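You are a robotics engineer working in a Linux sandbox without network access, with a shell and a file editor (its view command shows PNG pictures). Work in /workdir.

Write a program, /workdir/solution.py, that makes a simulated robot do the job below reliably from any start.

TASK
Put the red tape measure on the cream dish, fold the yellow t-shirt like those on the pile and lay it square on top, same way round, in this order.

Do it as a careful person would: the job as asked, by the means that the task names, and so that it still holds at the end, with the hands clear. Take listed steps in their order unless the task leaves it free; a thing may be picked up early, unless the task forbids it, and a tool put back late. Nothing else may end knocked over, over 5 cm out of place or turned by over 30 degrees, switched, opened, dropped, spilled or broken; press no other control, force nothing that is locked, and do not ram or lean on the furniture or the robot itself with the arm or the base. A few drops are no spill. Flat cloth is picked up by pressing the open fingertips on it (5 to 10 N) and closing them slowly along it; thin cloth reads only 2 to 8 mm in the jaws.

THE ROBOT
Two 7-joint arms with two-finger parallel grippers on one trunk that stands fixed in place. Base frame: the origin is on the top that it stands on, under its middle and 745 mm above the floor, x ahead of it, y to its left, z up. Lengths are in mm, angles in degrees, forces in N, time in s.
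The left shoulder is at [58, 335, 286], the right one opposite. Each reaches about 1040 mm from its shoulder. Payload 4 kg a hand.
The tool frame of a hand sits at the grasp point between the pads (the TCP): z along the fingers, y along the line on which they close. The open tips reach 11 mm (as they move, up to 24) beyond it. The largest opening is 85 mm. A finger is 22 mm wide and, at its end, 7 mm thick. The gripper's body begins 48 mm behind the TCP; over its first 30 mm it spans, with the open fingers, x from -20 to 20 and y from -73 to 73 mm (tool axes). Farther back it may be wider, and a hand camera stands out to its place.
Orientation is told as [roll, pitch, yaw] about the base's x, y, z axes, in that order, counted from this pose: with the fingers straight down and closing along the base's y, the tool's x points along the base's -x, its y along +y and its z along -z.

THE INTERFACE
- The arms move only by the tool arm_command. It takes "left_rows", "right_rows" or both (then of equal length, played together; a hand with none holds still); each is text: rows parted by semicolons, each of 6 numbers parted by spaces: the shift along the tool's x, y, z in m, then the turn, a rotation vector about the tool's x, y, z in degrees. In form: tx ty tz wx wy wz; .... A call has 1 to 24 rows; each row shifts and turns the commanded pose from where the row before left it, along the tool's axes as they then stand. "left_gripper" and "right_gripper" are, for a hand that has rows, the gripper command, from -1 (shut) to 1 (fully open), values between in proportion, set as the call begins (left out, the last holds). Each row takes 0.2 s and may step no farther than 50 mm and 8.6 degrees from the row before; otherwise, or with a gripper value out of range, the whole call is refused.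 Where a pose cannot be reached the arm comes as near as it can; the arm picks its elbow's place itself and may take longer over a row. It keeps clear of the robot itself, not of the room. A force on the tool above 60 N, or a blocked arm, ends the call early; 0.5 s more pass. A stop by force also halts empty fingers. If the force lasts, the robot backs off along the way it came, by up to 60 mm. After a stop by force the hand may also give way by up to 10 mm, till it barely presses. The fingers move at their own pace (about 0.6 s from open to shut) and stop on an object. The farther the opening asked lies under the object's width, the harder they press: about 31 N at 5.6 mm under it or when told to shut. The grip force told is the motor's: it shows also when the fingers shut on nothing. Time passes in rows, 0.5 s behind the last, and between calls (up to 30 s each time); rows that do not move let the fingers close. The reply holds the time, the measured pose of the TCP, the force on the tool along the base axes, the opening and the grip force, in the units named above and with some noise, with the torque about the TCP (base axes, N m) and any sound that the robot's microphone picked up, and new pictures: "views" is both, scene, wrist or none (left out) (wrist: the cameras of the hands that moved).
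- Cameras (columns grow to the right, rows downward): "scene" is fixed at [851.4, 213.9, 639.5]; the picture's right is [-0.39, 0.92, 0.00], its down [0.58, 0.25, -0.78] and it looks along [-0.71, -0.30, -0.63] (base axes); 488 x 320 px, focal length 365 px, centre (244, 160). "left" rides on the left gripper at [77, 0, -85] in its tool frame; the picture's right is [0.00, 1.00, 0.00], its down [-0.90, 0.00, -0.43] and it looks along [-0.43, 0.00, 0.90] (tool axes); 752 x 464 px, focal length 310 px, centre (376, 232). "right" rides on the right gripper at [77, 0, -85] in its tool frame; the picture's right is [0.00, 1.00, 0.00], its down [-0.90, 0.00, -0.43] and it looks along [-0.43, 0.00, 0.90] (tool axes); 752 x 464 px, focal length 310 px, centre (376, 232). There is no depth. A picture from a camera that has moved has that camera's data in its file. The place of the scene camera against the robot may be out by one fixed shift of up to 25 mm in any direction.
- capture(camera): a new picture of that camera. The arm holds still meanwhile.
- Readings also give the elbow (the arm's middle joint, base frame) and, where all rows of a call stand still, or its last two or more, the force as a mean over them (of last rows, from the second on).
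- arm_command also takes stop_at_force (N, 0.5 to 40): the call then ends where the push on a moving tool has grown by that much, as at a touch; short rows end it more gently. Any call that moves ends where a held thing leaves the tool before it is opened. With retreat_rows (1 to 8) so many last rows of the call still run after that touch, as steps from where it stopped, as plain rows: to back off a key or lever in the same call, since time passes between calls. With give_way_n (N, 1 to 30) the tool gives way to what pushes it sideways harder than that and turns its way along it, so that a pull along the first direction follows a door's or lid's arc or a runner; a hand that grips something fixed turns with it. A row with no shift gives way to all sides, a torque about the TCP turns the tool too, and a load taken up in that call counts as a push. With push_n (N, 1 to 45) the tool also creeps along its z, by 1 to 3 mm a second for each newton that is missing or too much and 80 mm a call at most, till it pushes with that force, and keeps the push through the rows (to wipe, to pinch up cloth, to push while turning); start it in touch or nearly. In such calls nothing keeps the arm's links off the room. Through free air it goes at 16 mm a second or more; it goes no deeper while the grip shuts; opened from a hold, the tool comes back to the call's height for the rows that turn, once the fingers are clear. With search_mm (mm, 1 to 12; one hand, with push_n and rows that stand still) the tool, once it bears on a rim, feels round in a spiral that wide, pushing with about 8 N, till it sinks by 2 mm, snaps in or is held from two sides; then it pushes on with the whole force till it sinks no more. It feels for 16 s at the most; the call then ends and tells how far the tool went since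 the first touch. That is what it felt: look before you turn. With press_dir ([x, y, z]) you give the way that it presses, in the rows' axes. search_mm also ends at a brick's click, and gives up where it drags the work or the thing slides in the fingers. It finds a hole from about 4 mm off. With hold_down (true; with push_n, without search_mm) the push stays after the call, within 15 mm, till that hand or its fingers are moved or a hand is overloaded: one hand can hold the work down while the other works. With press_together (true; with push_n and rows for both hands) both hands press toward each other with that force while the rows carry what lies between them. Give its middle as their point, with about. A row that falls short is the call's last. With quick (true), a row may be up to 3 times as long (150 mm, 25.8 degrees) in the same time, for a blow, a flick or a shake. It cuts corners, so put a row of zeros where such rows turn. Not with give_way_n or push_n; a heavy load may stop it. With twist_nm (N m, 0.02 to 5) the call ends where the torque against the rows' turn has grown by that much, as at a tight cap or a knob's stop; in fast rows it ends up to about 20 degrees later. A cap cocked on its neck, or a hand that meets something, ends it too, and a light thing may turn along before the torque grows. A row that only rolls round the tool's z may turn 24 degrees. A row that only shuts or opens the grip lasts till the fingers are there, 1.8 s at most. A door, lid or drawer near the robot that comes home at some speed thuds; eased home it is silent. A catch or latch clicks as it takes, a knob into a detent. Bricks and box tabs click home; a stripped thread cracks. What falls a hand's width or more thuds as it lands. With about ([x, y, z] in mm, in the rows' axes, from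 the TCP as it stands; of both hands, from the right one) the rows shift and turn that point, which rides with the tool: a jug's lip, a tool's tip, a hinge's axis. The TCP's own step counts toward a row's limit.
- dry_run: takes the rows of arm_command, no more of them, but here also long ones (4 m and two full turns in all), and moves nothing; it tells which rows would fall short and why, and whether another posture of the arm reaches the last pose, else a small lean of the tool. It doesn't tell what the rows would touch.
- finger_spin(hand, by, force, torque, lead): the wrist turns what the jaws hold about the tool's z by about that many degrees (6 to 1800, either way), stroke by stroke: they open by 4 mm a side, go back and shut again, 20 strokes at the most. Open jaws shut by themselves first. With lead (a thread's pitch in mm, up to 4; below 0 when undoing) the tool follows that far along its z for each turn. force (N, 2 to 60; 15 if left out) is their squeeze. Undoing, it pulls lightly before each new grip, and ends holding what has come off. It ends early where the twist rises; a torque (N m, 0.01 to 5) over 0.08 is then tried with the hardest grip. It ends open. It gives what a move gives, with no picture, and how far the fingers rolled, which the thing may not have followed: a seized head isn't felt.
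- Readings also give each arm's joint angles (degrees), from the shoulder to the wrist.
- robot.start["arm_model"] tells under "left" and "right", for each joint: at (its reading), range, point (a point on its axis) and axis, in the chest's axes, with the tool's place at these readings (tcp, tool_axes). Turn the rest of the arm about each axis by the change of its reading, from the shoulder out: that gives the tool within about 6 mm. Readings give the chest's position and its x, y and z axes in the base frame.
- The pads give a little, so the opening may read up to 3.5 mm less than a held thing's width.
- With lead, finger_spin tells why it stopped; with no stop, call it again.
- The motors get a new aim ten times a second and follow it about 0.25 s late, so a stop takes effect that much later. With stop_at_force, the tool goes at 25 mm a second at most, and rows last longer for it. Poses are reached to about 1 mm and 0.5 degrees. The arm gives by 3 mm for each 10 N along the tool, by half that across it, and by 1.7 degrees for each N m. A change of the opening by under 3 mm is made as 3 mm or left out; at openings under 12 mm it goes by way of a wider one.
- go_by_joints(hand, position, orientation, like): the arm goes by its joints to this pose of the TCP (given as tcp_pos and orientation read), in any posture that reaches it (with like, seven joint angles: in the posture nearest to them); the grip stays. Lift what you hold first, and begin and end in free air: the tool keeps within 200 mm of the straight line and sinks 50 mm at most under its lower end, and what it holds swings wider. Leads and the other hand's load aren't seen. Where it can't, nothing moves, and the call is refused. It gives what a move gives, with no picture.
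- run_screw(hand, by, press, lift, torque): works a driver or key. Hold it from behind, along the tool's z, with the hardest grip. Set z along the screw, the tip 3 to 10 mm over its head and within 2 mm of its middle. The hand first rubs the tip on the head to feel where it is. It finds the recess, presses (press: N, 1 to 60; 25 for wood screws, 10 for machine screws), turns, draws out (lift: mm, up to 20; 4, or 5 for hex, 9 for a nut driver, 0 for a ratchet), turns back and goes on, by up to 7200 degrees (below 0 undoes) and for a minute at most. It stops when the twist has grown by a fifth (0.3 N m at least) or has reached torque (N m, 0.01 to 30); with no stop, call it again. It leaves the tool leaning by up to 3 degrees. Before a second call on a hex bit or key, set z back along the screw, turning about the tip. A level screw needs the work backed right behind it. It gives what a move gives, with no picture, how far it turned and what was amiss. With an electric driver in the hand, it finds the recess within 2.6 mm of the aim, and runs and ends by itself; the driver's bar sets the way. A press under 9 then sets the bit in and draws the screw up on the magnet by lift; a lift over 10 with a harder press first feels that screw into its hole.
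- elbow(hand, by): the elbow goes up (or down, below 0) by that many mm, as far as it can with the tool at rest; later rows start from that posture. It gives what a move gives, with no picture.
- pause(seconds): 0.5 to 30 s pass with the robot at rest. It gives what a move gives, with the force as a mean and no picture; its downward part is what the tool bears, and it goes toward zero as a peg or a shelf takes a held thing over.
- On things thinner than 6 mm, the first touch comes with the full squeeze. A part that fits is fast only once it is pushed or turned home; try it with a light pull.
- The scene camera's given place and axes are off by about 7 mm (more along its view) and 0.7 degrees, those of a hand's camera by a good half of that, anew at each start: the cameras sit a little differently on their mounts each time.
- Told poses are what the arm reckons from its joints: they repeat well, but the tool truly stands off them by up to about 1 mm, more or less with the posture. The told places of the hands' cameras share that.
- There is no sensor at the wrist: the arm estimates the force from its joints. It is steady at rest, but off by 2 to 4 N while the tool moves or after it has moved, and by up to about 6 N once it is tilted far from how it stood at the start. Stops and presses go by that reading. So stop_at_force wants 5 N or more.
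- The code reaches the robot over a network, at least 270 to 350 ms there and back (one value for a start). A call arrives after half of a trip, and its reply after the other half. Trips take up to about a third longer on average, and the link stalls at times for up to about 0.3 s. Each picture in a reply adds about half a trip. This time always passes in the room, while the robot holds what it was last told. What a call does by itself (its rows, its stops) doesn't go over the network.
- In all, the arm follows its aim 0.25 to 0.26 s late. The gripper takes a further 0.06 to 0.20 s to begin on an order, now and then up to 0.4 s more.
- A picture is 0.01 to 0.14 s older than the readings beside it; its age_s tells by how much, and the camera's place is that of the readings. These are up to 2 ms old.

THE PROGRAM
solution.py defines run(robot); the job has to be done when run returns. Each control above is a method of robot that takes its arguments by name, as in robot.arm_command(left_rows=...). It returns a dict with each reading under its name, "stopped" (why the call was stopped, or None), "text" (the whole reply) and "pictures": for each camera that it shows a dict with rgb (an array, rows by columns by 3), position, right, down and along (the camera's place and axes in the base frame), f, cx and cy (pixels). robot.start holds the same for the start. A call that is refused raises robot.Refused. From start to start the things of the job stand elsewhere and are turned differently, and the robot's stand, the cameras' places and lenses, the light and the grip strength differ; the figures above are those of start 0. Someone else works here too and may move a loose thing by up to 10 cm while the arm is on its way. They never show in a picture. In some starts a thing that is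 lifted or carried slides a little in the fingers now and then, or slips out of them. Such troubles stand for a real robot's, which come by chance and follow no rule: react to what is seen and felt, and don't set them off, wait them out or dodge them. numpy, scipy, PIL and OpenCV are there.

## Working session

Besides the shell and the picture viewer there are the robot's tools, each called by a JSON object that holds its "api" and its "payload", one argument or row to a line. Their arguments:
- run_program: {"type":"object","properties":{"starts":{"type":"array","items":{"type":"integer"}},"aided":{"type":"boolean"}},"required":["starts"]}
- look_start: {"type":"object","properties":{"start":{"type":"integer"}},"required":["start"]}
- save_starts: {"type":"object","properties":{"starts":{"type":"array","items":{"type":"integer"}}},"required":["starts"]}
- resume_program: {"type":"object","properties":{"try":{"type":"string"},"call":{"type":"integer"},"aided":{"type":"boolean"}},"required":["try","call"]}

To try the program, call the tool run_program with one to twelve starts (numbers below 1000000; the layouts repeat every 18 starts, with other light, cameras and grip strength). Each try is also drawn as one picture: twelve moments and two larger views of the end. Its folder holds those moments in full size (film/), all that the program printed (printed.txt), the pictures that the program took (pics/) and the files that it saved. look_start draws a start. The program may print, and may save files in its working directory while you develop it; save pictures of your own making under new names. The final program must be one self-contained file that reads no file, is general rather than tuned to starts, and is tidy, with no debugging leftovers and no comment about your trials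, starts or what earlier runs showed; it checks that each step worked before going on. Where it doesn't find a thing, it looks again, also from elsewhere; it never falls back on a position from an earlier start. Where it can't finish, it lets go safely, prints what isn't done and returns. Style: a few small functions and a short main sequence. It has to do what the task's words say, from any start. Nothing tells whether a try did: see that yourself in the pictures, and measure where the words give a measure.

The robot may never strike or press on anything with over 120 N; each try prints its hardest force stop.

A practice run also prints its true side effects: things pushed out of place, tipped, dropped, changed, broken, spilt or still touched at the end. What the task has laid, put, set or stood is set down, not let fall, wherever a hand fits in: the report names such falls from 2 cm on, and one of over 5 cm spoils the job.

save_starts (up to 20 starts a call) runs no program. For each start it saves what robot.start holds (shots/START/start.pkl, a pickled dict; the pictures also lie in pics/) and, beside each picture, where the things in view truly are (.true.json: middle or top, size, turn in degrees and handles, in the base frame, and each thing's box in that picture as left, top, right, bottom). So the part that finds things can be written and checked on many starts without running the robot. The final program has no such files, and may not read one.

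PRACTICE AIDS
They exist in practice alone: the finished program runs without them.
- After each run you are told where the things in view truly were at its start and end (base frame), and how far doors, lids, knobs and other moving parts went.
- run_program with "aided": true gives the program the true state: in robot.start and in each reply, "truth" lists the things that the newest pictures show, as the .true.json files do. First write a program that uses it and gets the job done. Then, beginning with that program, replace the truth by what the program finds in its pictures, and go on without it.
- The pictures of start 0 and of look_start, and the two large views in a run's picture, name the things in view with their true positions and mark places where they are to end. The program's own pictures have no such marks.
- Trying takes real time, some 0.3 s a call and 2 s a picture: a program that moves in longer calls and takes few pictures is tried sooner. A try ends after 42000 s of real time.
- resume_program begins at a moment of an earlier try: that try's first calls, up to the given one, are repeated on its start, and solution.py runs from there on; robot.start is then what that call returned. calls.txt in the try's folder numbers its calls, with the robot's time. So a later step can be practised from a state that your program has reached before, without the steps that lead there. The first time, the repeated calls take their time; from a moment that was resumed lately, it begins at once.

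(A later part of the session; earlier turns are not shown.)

```bash
cd /workdir/dev; wc -l parts/*.py; cat parts/g_shirt.py parts/h_steps.py
```

```text
  146 parts/a_geometry.py
  161 parts/b_vision.py
  129 parts/c_table.py
  241 parts/d_arms.py
  147 parts/e_cloth.py
  163 parts/f_things.py
  136 parts/g_shirt.py
  273 parts/h_steps.py
 1396 total
# ---------------------------------------------------------------- the shirt's stages and the room that they need

SHAPES = {"flat": garment(OPEN_SIDE, OPEN_SIDE), "plus open": garment(OPEN_SIDE, FOLDED_SIDE),
          "minus open": garment(FOLDED_SIDE, OPEN_SIDE), "strip": garment(FOLDED_SIDE, FOLDED_SIDE),
          "packet": garment(PACKET_SIDE, PACKET_SIDE) * (1, 1.06)}
AFTER_FOLD = {"flat": {1: "minus open", -1: "plus open"}, "plus open": {1: "strip"}, "minus open": {-1: "strip"}}
HEM = [(x, LENGTH) for x in range(-150, 151, 15)] + list(product((-HEM_HALF, HEM_HALF), range(LENGTH - 120, LENGTH, 15)))
CUFF_LINE = 165  # where the hands end, along the shirt, when they lay it down by its sleeves
TAIL_LENGTH = 370
BITE, DRAG_BITE, FOLD_LINE, SEAM_GRIP, HAND_GAP = 24, 19, 86, 365, 142
HEM_BITE, HEM_LANDING, PACKET_GRIP, PACKET_TOP, END_LEAN = 24, 66, 82, 74, 35
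PULLS, SLACKS = (0, 35, 55, 75, 95), (0, 50)
PATS = (200, 50)
DRAG_PRICE, PUSH_PRICE = 4, 5

Shirt = namedtuple("Shirt", "stage frame outline")


def both(x, *ys):
    return [[(x, y), (-x, y)] for y in ys]


def find_hem(outline, expected):
    """The shirt's frame as its two squarest corners give it, and how far its lower part is from that."""
    tree, found = cKDTree(outline), []
    for direction in range(0, 360, 10):
        plus, minus = corner(outline, direction - 45), corner(outline, direction + 45)
        frame = shifted(np.array([*(plus + minus)[:2] / 2, heading(plus - minus) + 90]), (0, -LENGTH))
        found.append((frame, tree.query(place(frame, HEM))[0].mean()))
    return min(found, key=lambda hem: hem[1] + min(abs(wrap(hem[0][2] - expected)) / 10, 8))


def recognise(job, outline, printed, stages, direction):
    """The shirt, at one of the stages that are expected of it or else at an earlier one."""
    hem, misfit = find_hem(outline, direction)
    fits = [(*fit(job.table, outline, SHAPES[stage], [direction]), stage) for stage in stages]
    fits.append((*fit(job.table, outline, SHAPES["flat"], [direction, hem[2]]), "face up" if printed else "flat"))
    frame, agreement, stage = max(fits, key=lambda found: found[1])
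    turned_over, kept = (handling(hem[None], both(across, LENGTH), [job.plus_hand])[0] for across in (-HEM_HALF, HEM_HALF))
    if agreement > 0.72 and not (stage == "face up" and turned_over < kept):
        return Shirt(stage, frame, outline)
    across = local(hem, outline)[:, 0]
    sleeves_out = min(across.max(), -across.min()) > HEM_HALF + 10 and np.ptp(across) > 380
    return Shirt("hem out" if misfit < 12 and sleeves_out and area(outline) > 72000 else "crumpled", hem, outline)


def examine(job, frame, spots=((0, 110), (0, 350)), stages=()):
    """Looks at these spots of the frame, and at others until the whole shirt has been seen."""
    chart, spots, elsewhere = Chart(job.table), list(place(frame, spots)), job.table.lookouts()
    middle = np.mean(spots, 0)
    for looks in range(12):
        chart.add(job.arms.look(spots.pop(0)), 12 if "packet" in stages else 5)
        outline, unseen, printed = chart.garment_near(middle)
        if not spots:
            spots = [elsewhere.pop()] if outline is None and elsewhere else list(unseen[len(unseen) // 2:][:1])
        if not spots:
            break
    if outline is None:
        raise Setback("the t-shirt was not found")
    job.shirt = recognise(job, outline, printed, stages, frame[2])


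def tail_need(job, frames):
    holder, off_centre = 1 - job.plus_hand, norm(place(frames, (0, TAIL_LENGTH / 2)) - (350, 0), axis=-1)
    return (job.table.crowding(frames, np.vstack(both(70, 120, TAIL_LENGTH + 50))) + handling(frames, [[(0, 0), (0, TAIL_LENGTH)]], [holder])
            + remoteness(holder, place(frames, (0, TAIL_LENGTH + 80))) + off_centre / 1000)


def trailing_need(job, frames, slack):
    """Where the table is shallow, the hands come back by the slack before they set the sleeves down."""
    zone = np.vstack(both(225, CUFF_LINE + slack - 10) + both(HEM_HALF + 15, LENGTH + 35))
    holds = both(215, CUFF_LINE - 20 + slack / 2, LENGTH + 100) + both(HEM_HALF, LENGTH)
    return job.table.crowding(frames, zone) + job.table.crowding(frames, zone + (0, 90), True) + handling(frames, holds) + slack / 10


def hem_out_need(job, frames):
    return np.min([trailing_need(job, frames, slack) for slack in SLACKS], 0)


def side_need(job, frames, stage, side):
    zone = np.array([(-70, 45), (128, 60), (262, 105), (178, SEAM_GRIP), (155, LENGTH), (-70, LENGTH)]) * (side, 1)
    holds = np.array([[CUFF, (HEM_HALF, SEAM_GRIP)], [(-70, CUFF[1]), (10, SEAM_GRIP)]]) * (side, 1)
    later = fold_need(job, frames, AFTER_FOLD[stage][side])
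    after_drag = DRAG_PRICE + np.sqrt(later) / (4 if stage == "flat" else 1.2)
    return job.table.crowding(frames, zone) + handling(frames, holds) + np.minimum(later, after_drag)


def half_fold_need(job, frames, pull):
    """The hem may pull the strip a little way, so that the shoulders come to lie on the table."""
    pulled = np.vstack(both(HALF_WIDTH, max(pull - 12, 0) - 12, pull + LENGTH))
    holds = both(HAND_GAP / 2, pull - 10, LENGTH)
    return 2 * job.table.crowding(frames, pulled) + handling(frames, holds, [job.plus_hand]) + pull / 50


def fold_need(job, frames, stage):
    """How much room the folds that are still to come lack, with the shirt in each of the frames."""
    if stage in AFTER_FOLD:
        return np.min([side_need(job, frames, stage, side) for side in AFTER_FOLD[stage]], 0)
    return np.min([half_fold_need(job, frames, pull) for pull in PULLS], 0)


def flat_need(job, frames):
    swept = np.vstack(both(100, -70) + both(CUFF[0], 20, CUFF[1]) + both(HEM_HALF, LENGTH + 20))
    holding = sum(handling(frames, both(HEM_HALF - 15, y), [job.plus_hand], LENGTH - 10 - y) for y in (0, LENGTH - 10))
    off_table = lack(20 - job.table.margin(place(frames[:, None], both(HEM_HALF - 15, LENGTH)[0]))).sum(-1) / 4
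    return job.table.crowding(frames, swept, True) / 3 + holding + off_table + fold_need(job, frames, "flat")


def site(job, need):
    return job.table.best_site(lambda frames: need(job, frames))


def push_need(table, starts, goals, shirt):
    """How hard it is to push the dish straight from the starts to the goals, past the shirt."""
    middle, radius = cv2.minEnclosingCircle(shirt.outline.astype(np.float32))
    others = [(*middle, radius - 10), *(disc for name, discs in table.things.items() if name != "dish" for disc in discs)]
    way, track = unit(goals - starts), np.linspace(starts, goals, 12)
    fingers = np.array([starts - PUSH_FROM * way, goals - DISH_RADIUS * way])
    gaps = np.vstack([np.minimum(clearance(track, others), table.margin(track)) - DISH_RADIUS, clearance(fingers, others) - 30])
    return lack(12 - gaps).sum(0) + np.minimum(remoteness(LEFT, fingers).sum(0), remoteness(RIGHT, fingers).sum(0)) / 2


def dish_parking(job):
    """Where the dish has to wait so that the shirt can be spread out; its own place if that will do."""
    def sites(*dishes):
        job.table.things["dish"] = [(*dish, DISH_RADIUS) for dish in dishes]
        return [site(job, need) for need in (tail_need, hem_out_need, flat_need)]

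    spots = job.table.spots(15)
    pushing = push_need(job.table, job.dish, spots, job.shirt) + push_need(job.table, spots, job.dish, job.shirt)
    nearness = sum(lack(420 - norm(spots - place(frame, (0, LENGTH / 2)), axis=1)) / 20 for frame, _ in sites()[1:])
    best = np.argmin(pushing + nearness + norm(spots - job.dish, axis=1) / 200)
    parked_cost, home_cost = (sum(cost for _, cost in sites(dish)) for dish in (spots[best], job.dish))
    return spots[best] if parked_cost + pushing[best] + PUSH_PRICE < home_cost else job.dish


# ---------------------------------------------------------------- spreading the shirt out

def draw_out(job, tip, face_up):
    """Hangs the shirt from a tip and trails it on the table, its print up; the other hand takes the far sleeve."""
    arms, holder, tail = job.arms, 1 - job.plus_hand, site(job, tail_need)[0]
    tip, start = roomy(job.table, tip, TIP_BITE), place(tail, (0, TAIL_LENGTH))
    options = []
    for side in (90, -90):
        first = easy_yaw(holder, tip, tip[2] + side)
        turned = easy_yaw(holder, start, first + tail[2] - tip[2] - 180 * face_up - 25)
        stations = [pose(place(tail, (0, y)), height, turned) for y, height in ((TAIL_LENGTH, 465), (TAIL_LENGTH - 65, 400), (0, 180))]
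        options.append({holder: [pose(tip, 130, first), pose((tip[:2] + start) / 2, 470, first), *stations]})
    path = arms.easiest(options)[holder]
    yaws = {holder: path[0][3]}
    pinch(arms, sight(arms, {holder: tip}, yaws, 8), yaws, TIP_BITE)
    arms.move({holder: path[:3]})
    arms.move({holder: path[3:]})
    trailing = place(tail, (0, TAIL_LENGTH - 90))
    outlines = [outline for outline, _ in arms.look(start, HOVER).cloths() if depth_in(outline, trailing) > -50]
    end = roomy(job.table, corner(beside_pile(job.table, outlines), tail[2]), TIP_BITE)
    grasp(arms, {job.plus_hand: end}, {job.plus_hand: [pose(end, 300, tail[2])]}, TIP_BITE)


def lay_by_sleeves(job):
    """Stretches the shirt between the hands and lays it down with its hem trailing."""
    arms, frame = job.arms, site(job, hem_out_need)[0]
    end = shifted(frame, (0, CUFF_LINE), 180)
    first = min((LEFT, RIGHT), key=lambda hand: handling(end[None], both(215, 0, -360), [hand])[0])
    sides = {first: 1, 1 - first: -1}

    def hanging(hand, half):
        return pose(place(end, (sides[hand] * half, -220)), 370, end[2] + 90)

    half = min(norm(np.diff(arms.poses[:, :2], axis=0)) / 2, 185)
    paths = arms.easiest(half_turns({hand: [hanging(hand, half), *sweep(end, side * 215, 290)] for hand, side in sides.items()}))
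    arms.move({hand: [arms.poses[hand] + pose((0, 0), 150, 0), path[0]] for hand, path in paths.items()})
    arms.move({hand: [pose(hanging(hand, 218), 370, path[0, 3])] for hand, path in paths.items()}, step=5, stop_at_force=5)
    half = norm(np.diff(arms.poses[:, :2], axis=0)) / 2 - 8
    slack = min(SLACKS, key=lambda slack: trailing_need(job, frame[None], slack)[0])
    paths = {hand: [pose(station, station[2], paths[hand][0, 3]) for station in sweep(end, side * half, 290, slack)] for hand, side in sides.items()}
    lay(arms, paths, stroke=[(0, 100)] if slack else EDGE_STROKE)
    examine(job, frame, [(0, 300)])
    return frame, {hand: -side for hand, side in sides.items()}


def unfold(job):
    """From any state, gets a sleeve into each hand and the hem out on the table."""
    stage, frame, outline = job.shirt
    if stage == "face up":
        tip = corner(outline, frame[2] - 100)
    else:
        middle = centroid(outline)
        tip = corner(outline, heading(outline[norm(outline - middle, axis=1).argmax()] - middle))
    draw_out(job, tip, stage == "face up")
    frame, sides = lay_by_sleeves(job)
    if job.shirt.stage == "crumpled":  # one hand had a corner of the hem, and the sleeve trails behind it
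        outline = job.shirt.outline
        sleeve = max((corner(outline, frame[2] + turn) for turn in (-45, 45)), key=lambda tip: np.abs(local(frame, tip)).sum())
        grips = {hand: sleeve if side * local(frame, sleeve)[0] > 0 else corner(outline, frame[2] - 125 * side) for hand, side in sides.items()}
        grasp(job.arms, grips, {hand: [] for hand in grips}, TIP_BITE)
        lay_by_sleeves(job)


def lay_flat(job):
    """Lifts the shirt by the corners of its hem and lays it out at full length."""
    _, frame, outline = job.shirt
    goal = site(job, flat_need)[0]
    end = shifted(goal, (0, LENGTH - 25))
    grips = [np.array([*corner(outline, frame[2] + turn)[:2], frame[2] + 0.7 * turn]) for turn in (-45, 45)]
    grips, _ = share_out(grips, [[grip] for grip in grips])
    paths = {}
    for hand, grip in grips.items():
        across = (HEM_HALF - 17) * (1 if hand == job.plus_hand else -1)
        held = np.sign(local(frame, grip)[0]) * abs(across)
        paths[hand] = [pose(place(frame, (held, LENGTH - back)), height, frame[2] + 90) for back, height in ((50, 150), (150, 440))]
        paths[hand] += sweep(end, across, 395)
        if job.table.margin(paths[hand][-1][:2]) < 20:  # no table to stroke this corner down on
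            paths[hand][-1][4:] = -END_LEAN * vec(goal[2])
    paths = grasp(job.arms, grips, paths, 34)
    job.arms.move({hand: path[:3] for hand, path in paths.items()})
    lay(job.arms, {hand: path[3:] for hand, path in paths.items()})
    examine(job, goal)


# ---------------------------------------------------------------- folding

def side_grips(shirt, side):
    """The tip of that side's sleeve, and its seam above the hem."""
    x, y = local(shirt.frame, shirt.outline).T
    spots = [side * x - 0.35 * np.abs(y - CUFF[1]) - 1000 * (y > 220), side * x - np.abs(y - SEAM_GRIP)]
    return [np.array([*shirt.outline[merit.argmax()], shirt.frame[2] - 90 * side]) for merit in spots]


def make_room(job):
    """Drags the shirt by one side, if that is worth it for the next folds; tells whether it did."""
    stage, frame, _ = job.shirt
    least, best = fold_need(job, frame[None], stage)[0] - DRAG_PRICE, None
    for side in (1, -1):
        grips = side_grips(job.shirt, side)
        held = local(frame, np.array(grips)) - (side * DRAG_BITE, 0)
        taking = handling(frame[None], [local(frame, np.array(grips))])[0] + lack(25 - job.table.room(np.array(grips)[:, :2])).sum()

        def cost(frames):
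            shift = local(frame, place(frames[:, None], held)) - held
            dragging = (lack(2 * np.abs(shift[..., 1]) - side * shift[..., 0] - 10) + shift[..., 0] ** 2 / 5e4).sum(-1)
            return taking + dragging + handling(frames, [held]) + fold_need(job, frames, stage)

        if taking < least:
            goal, total = job.table.best_site(cost)
            if total < least:
                least, best = total, (grips, held, goal)
    if best is None:
        return False
    grips, held, goal = best
    goal[2] = frame[2] + wrap(goal[2] - frame[2])
    middle = held.mean(0)
    stations = np.linspace(shifted(frame, middle), shifted(goal, middle), 6)
    paths = [[pose(place(station, spot - middle), 6, station[2]) for station in stations] for spot in held]
    lay(job.arms, grasp(job.arms, *share_out(grips, paths), DRAG_BITE, 3), grips[0][2] + goal[2] - frame[2])
    examine(job, goal, stages=[stage])
    return True


def fold_side(job):
    stage, frame, _ = job.shirt
    side = min(AFTER_FOLD[stage], key=lambda side: side_need(job, frame[None], stage, side)[0])
    grips, paths = side_grips(job.shirt, side), []
    for grip in grips:
        start = place(grip, (0, -BITE))
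        x, y = local(frame, start)
        paths.append(arc(start, place(frame, (2 * side * FOLD_LINE - x, y)), frame[2], 0.6, 12))
    lay(job.arms, grasp(job.arms, *share_out(grips, paths), BITE))
    examine(job, frame, stages=[AFTER_FOLD[stage][side], stage])


def span_at(shirt, length):
    """The middle of the folded shirt at that length, and how far from it the hands take hold."""
    x, y = local(shirt.frame, shirt.outline).T
    x = x[np.argsort(np.abs(y - length))[:40]]
    return (x.min() + x.max()) / 2, np.clip(np.ptp(x) / 2 - 13, 60, HAND_GAP / 2)


def shoulders_shift(job, frame):
    """How far the strip's shoulders lie from where the frame has them, as the hands see it from where they are."""
    chart, rim = Chart(job.table), resample(SHAPES["strip"], 5)
    for hand in (LEFT, RIGHT):
        chart.add(job.arms.view(hand), 5)
    outline = chart.garment_near(place(frame, (0, 50)))[0]
    if outline is None:
        return np.zeros(2)
    tree, shoulders = cKDTree(outline), place(frame, rim[rim[:, 1] < 100])
    return minimise(lambda shifts: (tree.query(shoulders + shifts[:, None])[0].clip(max=25) ** 2).mean(1), np.zeros(2), (8, 8), 4)[0]


def fold_in_half(job):
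    """Brings the hem over to the shoulders."""
    shirt = job.shirt
    pull = min(PULLS, key=lambda pull: half_fold_need(job, shirt.frame[None], pull)[0])
    pulled, yaw = shifted(shirt.frame, (0, pull)), shirt.frame[2] + 90
    middle, half = span_at(shirt, LENGTH - 35)
    grips, paths = [], []
    for across in (half, -half):
        grips.append(shifted(shirt.frame, (middle + across, LENGTH)))
        start, end = place(pulled, [(middle + across, LENGTH - HEM_BITE), (across, HEM_LANDING + HEM_BITE)])
        paths.append([pose(start, 6, yaw), *arc(start, end, yaw, 0.75, 14)])
    paths = grasp(job.arms, *share_out(grips, paths, [job.plus_hand]), HEM_BITE, 4)
    job.arms.move({hand: path[:9] for hand, path in paths.items()}, step=36)
    shift = shoulders_shift(job, pulled)
    lay(job.arms, {hand: path[9:] + pose(shift, 0, 0) for hand, path in paths.items()})
    examine(job, pulled + (*shift, 0), [(0, 100)], ["packet", "strip"])


def turn_over(packet, pile, across):
    """The path that lifts the packet by its shoulders until it hangs, and lays it on the pile from its fold on."""
    hang, angles = (LENGTH + HEM_LANDING) / 2 - PACKET_GRIP - 10, np.linspace(0, 1.57, 12)
    up = [pose(place(packet, (across, PACKET_GRIP + 0.7 * hang * (1 - np.cos(angle)))), 8 + (hang + 20) * np.sin(angle),
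               packet[2] + 90, 16 * np.cos(angle) * vec(packet[2])) for angle in angles[1::2]]
    down = [pose(place(pile, (-across, PACKET_GRIP + hang - (hang + 8) * np.sin(angle))), PACKET_TOP + hang * np.cos(angle) ** 1.3,
                 pile[2] + 90, END_LEAN * np.sin(angle) * vec(pile[2])) for angle in angles]
    return up + [pose(end, PACKET_TOP + hang + 20, end[3]) for end in (up[-1], down[0])] + down


def pat_down(job):
    """Presses the folded shirt flat at its fold and at its shoulders."""
    arms, spots = job.arms, place(job.pile, [(x, y) for y in PATS for x in (-22, 22)])
    options = [choice for hand in (LEFT, RIGHT) for choice in half_turns({hand: [pose(spot, 115, job.pile[2]) for spot in spots]})]
    (hand, path), = arms.easiest(options).items()
    arms.approach({hand: pose(path[0], 140, path[0, 3])})
    for station in path:
        arms.move({hand: [arms.raised(hand, 115), station, pose(station, 80, station[3])]})
        arms.move({hand: [pose(station, 40, station[3])]}, step=5, stop_at_force=6)


def lay_on_pile(job):
    """Takes hem and shoulders together, and turns the packet face up as it goes down on the pile."""
    locate_pile(job, place(job.pile, (0, FOLDED_LENGTH / 2)))
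    middle, half = span_at(job.shirt, PACKET_GRIP)
    packet = shifted(job.shirt.frame, (middle, 0))
    grips = [shifted(packet, (across, 18), 180) for across in (half, -half)]
    paths = [turn_over(packet, job.pile, across) for across in (half, -half)]
    paths = grasp(job.arms, *share_out(grips, paths, [job.plus_hand]), PACKET_GRIP - 18, 6.5, brush=14, fixed=True)
    for hand, path in paths.items():
        path[7:] = within_reach(hand, path[7:], path[-1])
    job.arms.move({hand: path[:7] for hand, path in paths.items()}, step=32)
    job.arms.move({hand: path[7:8] for hand, path in paths.items()}, step=32)
    lay(job.arms, {hand: path[8:] for hand, path in paths.items()}, job.pile[2] + 180, FLAP_STROKE)
    return True


def finish_pile(job):
    """Pats the shirt down, and tells whether it lies face up and square on the pile."""
    pat_down(job)
    middle = shifted(job.pile, (0, FOLDED_LENGTH / 2))
    return any(norm((top - middle)[:2]) < 25 and abs(wrap(top[2] - middle[2])) < 12 for top in job.arms.look(middle, 380).piles())


def shift_dish(job, goal):
    return norm(goal - job.dish) < 25 or persist(job, slide_dish, 5, goal)


def advance_shirt(job):
    """Takes the shirt one stage on from where it is; where a stage will not give way, it begins afresh."""
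    stage = job.shirt.stage
    if stage == "unknown":
        examine(job, job.shirt.frame, stages=[stage for stage in job.stages[-1:] if stage in SHAPES])
        return
    if job.stages[-3:] == [stage] * 3 or stage == "hem out" and job.stages[-2:] == [stage] * 2:
        stage = "crumpled"
    job.stages.append(stage)
    try:
        if stage in ("crumpled", "face up"):
            shift_dish(job, job.parking)
            unfold(job)
        elif stage == "hem out":
            lay_flat(job)
        elif stage == "packet":
            if push_need(job.table, job.dish, job.home[None], job.shirt)[0] < 2:
                shift_dish(job, job.home)
            return lay_on_pile(job)
        elif not make_room(job):
            fold_in_half(job) if stage == "strip" else fold_side(job)
    except Setback:
        job.shirt = job.shirt._replace(stage="unknown")
        raise


def persist(job, step, turns, *details):
    """Repeats a step until it finds its work done, letting go safely after each setback."""
    in_a_row = 0
    while turns and in_a_row < 4:
        try:
            if step(job, *details):
                return True
            in_a_row = 0
        except (Setback, job.arms.robot.Refused) as setback:
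            print("Setback:", setback)
            let_go(job.arms)
            in_a_row += 1
        turns -= 1
    return False


def run(robot):
    job = Job(robot)
    if not (persist(job, survey, 2) and persist(job, put_tape_on_dish, 6)):
        print("Not done: the tape measure is not on the dish, and the t-shirt is not folded.")
        return
    job.home, job.parking = job.dish, dish_parking(job)
    if not (persist(job, advance_shirt, 30) and persist(job, finish_pile, 2)):
        print("Not done: the t-shirt does not lie folded and square on the pile.")
    if not shift_dish(job, job.home):
        print("Not done: the dish is not back in its place.")
    job.arms.approach({})
```

```bash
cd /workdir/dev; cat parts/e_cloth.py parts/c_table.py
```

```text
# ---------------------------------------------------------------- handling cloth
# A grip is a frame on the cloth's edge that points out of the cloth.

HOVER, PRESS, TIP_BITE = 190, 9, 32
# A stroke's stations: how far on and how far up.
EDGE_STROKE = ((18, 4), (40, 15), (45, 100))
FLAP_STROKE = ((16, 20), (50, 20), (80, 15), (84, 100))


def pinch_pose(grip, bite):
    return pose(place(grip, (0, -bite)), 0, grip[2] + 90)


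def roomy(table, grip, bite):
    """The grip on a tip of cloth, swung round the inner finger until the outer one has room on the table."""
    swung = {turn: shifted(shifted(grip, (0, -bite), turn), (0, bite)) for turn in (0, 25, -25, 50, -50, 75, -75)}
    return swung[max(swung, key=lambda turn: min(table.room(place(swung[turn], (0, 20))), 50) - abs(turn) / 20)]


def half_turns(paths):
    """The paths with each hand either way round, turning as little as it can against the line between the hands."""
    paths = {hand: np.array(path) for hand, path in paths.items()}
    line = wrap(heading(paths[LEFT] - paths[RIGHT]) - 90) if len(paths) == 2 else 0
    for hand, path in paths.items():
        path[:, 3] = line + np.unwrap(path[:, 3] - line, period=180)
    choices = [[path + pose((0, 0), 0, easy_yaw(hand, path.mean(0), path[:, 3].mean() + turn) - path[:, 3].mean()) for turn in (0, 180)]
               for hand, path in paths.items()]
    return [dict(zip(paths, choice)) for choice in product(*choices)]


def beside_pile(table, outlines):
    points = np.vstack([np.empty((0, 2)), *outlines])
    points = points[clearance(points, table.things["pile"]) > 20]
    if not len(points):
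        raise Setback("no cloth under the hand")
    return points


def sight(arms, grips, yaws, height):
    """The grips, moved along their headings to where each hand's own camera finds the edge, or to where the trunk leaves room."""
    arms.approach({hand: pose(grip, HOVER, yaws[hand]) for hand, grip in grips.items()})
    edges = {hand: edge_near(beside_pile(arms.table, [outline for outline, _ in arms.view(hand).cloths(height)]), grip)
             for hand, grip in grips.items()}
    return {hand: shifted(edge, (0, np.clip(clearance(edge, FEET) - 72, -14, 0))) for hand, edge in edges.items()}


def pinch(arms, grips, yaws, bite, thickness=2, brush=0):
    """One finger pins the cloth while the other slides up to it over the table and takes all its layers.

    Coming down, the inner finger can brush a raised edge outward, so that it ends between the two.
    """
    def jaws(hand, width, height=0):
        tilt = -vec(grips[hand][2]) * min(np.degrees(np.arctan2(thickness, width + 7)), 2.5 * thickness)
        return pose(place(grips[hand], (0, width / 2 - bite - min(brush, height))), thickness / 2 + height, yaws[hand], tilt)

    spare = np.clip(min(arms.table.room(grip[:2]) for grip in grips.values()) - 16, 9, 20)
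    widths = np.r_[np.linspace(min(bite + spare, 83), 26, 2 + (bite > 27)), 0]
    shut = keyframes({hand: [jaws(hand, thickness)] for hand in grips}, arms.poses)[0]
    leans = settle(shut, grips, shut[:, 4:])[0] - shut
    arms.move({hand: [jaws(hand, widths[0], height) + leans[hand] for height in (90, 28, 14, 7, 1)] for hand in grips}, widths[0])
    arms.stay(grips, 3, push_n=PRESS)
    for wider, width in zip(widths, widths[1:]):
        steps = {hand: arms.poses[hand] + np.linspace(0, jaws(hand, max(width, thickness)) - jaws(hand, wider), 2) for hand in grips}
        arms.send({hand: rows(step) + [STILL] for hand, step in steps.items()}, width, push_n=PRESS)
    arms.holding.update(grips)
    if any(arms.read(hand, "gripper_width") < 0.7 for hand in grips):
        raise Setback("the fingers shut on nothing")


def grasp(arms, grips, paths, bite, thickness=2, brush=0, fixed=False):
    """Pinches the cloth with the hands turned to suit the paths that follow, and returns those paths."""
    paths = arms.easiest(half_turns({hand: [pinch_pose(grip, bite), *paths[hand]] for hand, grip in grips.items()}))
    yaws = {hand: path[0, 3] for hand, path in paths.items()}
    edges = sight(arms, grips, yaws, thickness + 3)
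    taken = grips if fixed else edges
    pinch(arms, taken, yaws, bite, thickness, brush)
    fading = np.linspace(1, 0, len(next(iter(paths.values()))))[:, None] ** 2
    return {hand: (path + fading * pose(taken[hand] - grips[hand], 0, 0))[1:] for hand, path in paths.items()}


def within_reach(hand, path, anchor):
    """The path, drawn toward the anchor wherever the hand would have to lean too far."""
    def lean_cost(station):
        return settle(keyframes({hand: [station]}, [parked(1 - hand, (0, -1000 * SIDE[hand]), 80)] * 2)[0], [hand], np.zeros(4))[1]

    path = np.array(path)
    for station in path:
        while norm(station[:2] - anchor[:2]) > 10 and lean_cost(pose(station, station[2], station[3])) > 25:
            station[:2] += 10 * unit(anchor[:2] - station[:2])
    return path


def lay(arms, paths, way=None, stroke=EDGE_STROKE):
    """Carries the held cloth along the paths, lets go at their end and strokes down what stood between the fingers."""
    arms.move(paths, step=36)
    arms.holding.clear()
    arms.stay(paths, 1, 28)
    strokes = {}
    for hand, path in paths.items():
        here, onward = arms.poses[hand], vec(heading(path[-1] - path[-3]) if way is None else way)
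        strokes[hand] = within_reach(hand, [here + pose(out * onward, up, 0) for out, up in stroke], here)
    try:
        arms.move(strokes)
    except Setback:
        let_go(arms)


def share_out(grips, paths, first_hands=(LEFT, RIGHT)):
    """Two grips and their paths, each given to the hand that it suits."""
    spots = np.stack([np.vstack([grip[:2], np.array(path)[:, :2]]) for grip, path in zip(grips, paths)], 1)
    first = min(first_hands, key=lambda hand: awkwardness(spots[:, ::SIDE[hand]]).sum())
    return dict(zip((first, 1 - first), grips)), dict(zip((first, 1 - first), paths))


def sweep(frame, across, hang, slack=0):
    """The path that lays hanging cloth out behind a hand, as far as the frame's x axis and back by the slack."""
    stations = ((hang + 70, hang + 25), (hang - 20, hang - 55), (0, 20 + slack) if slack else (40, 22), (slack, 6))
    return [pose(place(frame, (across, -back)), height, frame[2] + 90) for back, height in stations]


def arc(start, end, yaw, rise, top):
    """The path that turns a flap over from one spot to another."""
    return [pose(start + (end - start) * (1 - np.cos(angle)) / 2, 3 + rise * norm(end - start) / 2 * np.sin(angle) + top * min(angle, 1), yaw)
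            for angle in np.linspace(0, np.pi, 15)[1:]]


def let_go(arms):
    """Sets down whatever is held, where there is room if it hangs, and lifts the hands clear."""
    hands = [hand for hand in arms.holding if arms.read(hand, "gripper_width") > 0.7]
    arms.holding.clear()
    with suppress(Setback):
        if hands and arms.poses[hands, 2].max() > 150:
            spots = arms.table.spots(30)
            spot = spots[np.argmax(arms.table.room(spots) - sum(remoteness(hand, spots) for hand in hands))]
            shift = pose(spot - arms.poses[hands, :2].mean(0), 0, 0)
            arms.move({hand: [arms.raised(hand, 420) + shift if hand in hands else parked(hand, spot)] for hand in (LEFT, RIGHT)})
        if hands:
            arms.move({hand: [arms.raised(hand, min(arms.poses[hand, 2], 90))] for hand in hands})
            arms.move({hand: [arms.raised(hand, min(arms.poses[hand, 2], 20))] for hand in hands}, stop_at_force=6)
    for hand in np.argsort(-arms.poses[:, 2]):
        with suppress(Setback):
            arms.move({hand: [arms.poses[hand] + pose((0, 0), 4, 0)]})
            arms.stay([hand], 1, min(WIDE_OPEN, arms.read(hand, "gripper_width") + 25))
            rise = max(20, 150 - arms.poses[hand, 2])
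            arms.move({hand: [arms.poses[hand] + pose(aside, rise, 0) for aside in ((0, 0), (40, 50 * SIDE[hand]))]})


# ---------------------------------------------------------------- the table and the room on it

def clearance(points, discs):
    discs = np.array(discs, float)
    return (norm(points[..., None, :2] - discs[:, :2], axis=-1) - discs[:, 2]).min(-1)


def colour_steps(view, grid):
    """For each cell of the table's plane: the strength (to 1) and doubled direction of a step in colour."""
    red, green, blue = cv2.split(np.log(cv2.blur(cv2.medianBlur(view.rgb, 7).astype(np.float32), (3, 3)) + 6))
    seen = ~grown(view.sample(view.clear, grid) < 0.5, 3)
    step = 0
    for channel in (green, 2 * (red - green), green - blue):
        along_x, along_y = np.gradient(cv2.GaussianBlur(view.sample(channel, grid), (0, 0), 0.8))
        step = step + (along_x + 1j * along_y) ** 2
    return seen * np.clip(np.abs(step) ** 0.5 / 0.03 - 1, 0, 1) * np.exp(1j * np.angle(step))


def beside_arm(shoulders, wrists, points):
    """How far the points lie from the lines between shoulders and wrists, seen from above."""
    arms, offsets = wrists - shoulders, points - shoulders
    along = np.clip((offsets * arms).sum(-1) / (arms ** 2 + 1).sum(-1), 0, 1)
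    return norm(offsets - along[..., None] * arms, axis=-1)


def remoteness(hand, spots, sway=None, height=0):
    """How hard it is for a hand to work at these spots, upright or else leaning along the sway."""
    shifts = np.zeros(1) if sway is None else np.arange(-160, 161, 40)
    wrists = spots[..., None, :] + (0 if sway is None else shifts[:, None] * sway[..., None, :])
    reach = norm(wrists - SHOULDERS[hand, :2], axis=-1)
    trunk = lack(112 - beside_arm(SHOULDERS[hand, :2], wrists, 0)) + lack(70 - wrists[..., 0])
    arm = lack(262 - np.hypot(reach, height)) / 2 + lack(reach - 690) / 2 + trunk
    return (arm + (shifts / 80) ** 2).min(-1) + 3 * lack(74 - clearance(spots, FEET))


def awkwardness(pairs, height=0):
    """How hard it is for the left and the right hand to work at these pairs of spots together."""
    others = pairs[..., ::-1, :]
    in_the_way = lack(140 - beside_arm(SHOULDERS[:, :2], pairs, others)).sum(-1)
    crossed = lack(10 + (norm(pairs - SHOULDERS[:, :2], axis=-1) - norm(others - SHOULDERS[:, :2], axis=-1)).sum(-1))
    line = unit(pairs - others)[..., 0, :]
    return in_the_way + crossed + sum(remoteness(hand, pairs[..., hand, :], line, height) for hand in (LEFT, RIGHT))


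def handling(frames, holds, first_hands=(LEFT, RIGHT), height=0):
    """The awkwardness of a series of two-handed holds in each frame; first_hands may take the first spot of each."""
    pairs = place(frames[:, None, None], holds)
    return np.min([awkwardness(pairs[:, :, ::SIDE[hand]], height).sum(-1) for hand in first_hands], 0)


class Table:
    """The top's height in the base frame, its edges as outward normals and distances, and what stands on it."""

    def __init__(self):
        self.z, self.normals, self.distances = -4.0, vec(np.arange(0, 360, 90)), np.full(4, 1200.0)
        self.things, self.camera_shifts = {"robot": FEET}, np.zeros((2, 3))

    def margin(self, points):
        return (self.distances - points @ self.normals.T).min(-1)

    def inside(self, points):
        return points[self.margin(points) > 7]

    def discs(self):
        return np.array([disc for discs in self.things.values() for disc in discs], float)

    def room(self, points):
        return np.minimum(self.margin(points), clearance(points, self.discs()))

    def spots(self, spacing):
        """Places all over the part of the top that the hands reach."""
        spots = np.array(list(product(range(30, 850, spacing), range(-750, 751, spacing))), float)
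        return spots[(self.margin(spots) > 50) & (np.minimum(remoteness(LEFT, spots), remoteness(RIGHT, spots)) < 10)]

    def lookouts(self):
        return [spot for spot in np.array(list(product((250.0, 520.0), (0, 280, -280, 560, -560)))) if self.margin(spot) > -50]

    def crowding(self, frames, zone, may_overhang=False):
        """How far a convex zone of each frame runs into things or over the edge."""
        sides, discs = ConvexHull(zone).equations, self.discs()
        outside = (local(frames[:, None], discs) @ sides[:, :2].T + sides[:, 2]).max(-1)
        gaps = [(outside - discs[:, 2]).min(-1)]
        if not may_overhang:
            gaps.append(self.margin(place(frames[:, None], zone)).min(-1))
        return sum(lack(10 - gap) + lack(50 - gap) / 40 for gap in gaps)

    def best_site(self, cost):
        """The frame on the table with the least cost, and that cost."""
        spots = self.spots(40)
        frames = np.vstack([np.c_[spots - LENGTH / 2 * vec(turn), np.full(len(spots), turn)] for turn in range(0, 360, 20)])
        starts = frames[np.argsort(cost(frames))[:8]]
        return min((minimise(cost, start, (16, 16, 6), 3) for start in starts), key=lambda found: found[1])

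    def find_edges(self, views):
        """An edge is a long straight step in colour that two views put in the same place."""
        cell, shortest = 4.0, 200
        grid = np.dstack(np.mgrid[-500:1100:cell, -1000:1000:cell])
        steps = np.array([colour_steps(view, grid) for view in views])
        marked = (np.abs(steps) > 0.2).sum(0) >= 2
        points, steps = grid[marked], steps[:, marked]
        best = (0, self.normals, self.distances)
        for angle in np.arange(0, 90, 0.5):
            normals, distances, total = vec(angle + np.arange(0, 360, 90)), [], 0
            for normal in normals:
                agree = np.clip(4 * (steps / complex(*normal) ** 2).real - 3 * np.abs(steps), 0, 1)
                least = max(normal @ foot[:2] + foot[2] for foot in FEET) - 15
                edges = np.arange(least, least + 900, cell)
                length = cell * np.histogram(points @ normal, edges, weights=np.sort(agree, 0)[-2])[0]
                length = np.convolve(length, [0.25, 0.5, 0.25], "same")
                first = np.argmax(length > max(shortest, 0.6 * length.max()))
                peak = first + np.argmax(length[first:first + 4])
                distances.append(edges[peak] + cell / 2 if length[peak] > shortest else 1200.0)
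                total += length[peak]
            best = max(best, (total, normals, np.array(distances)), key=lambda found: found[0])
        _, self.normals, self.distances = best

    def find_clutter(self, views):
        """Notes as an obstacle whatever else no view shows as plain wood."""
        grid = np.dstack(np.mgrid[100:800:5.0, -800:800:5.0])
        contrast = np.full(grid.shape[:2], np.nan)
        for view in views:
            red = cv2.medianBlur(view.rgb, 5)[..., 0] + np.float32(6)
            seen = (view.sample(view.clear, grid, 30) > 0.9) & (view.slant(grid) < 1.5)
            contrast[seen] = np.fmin(contrast, view.sample(cv2.dilate(red, disc(5)) / cv2.erode(red, disc(5)), grid, 30))[seen]
        for ring in rings((contrast > 1.42) & (self.margin(grid) > 25) & (clearance(grid, self.discs()) > 45)):
            if area(grid[ring]) > 900:
                self.things.setdefault("clutter", []).extend((*spot, 5) for spot in resample(grid[ring], 40))
```

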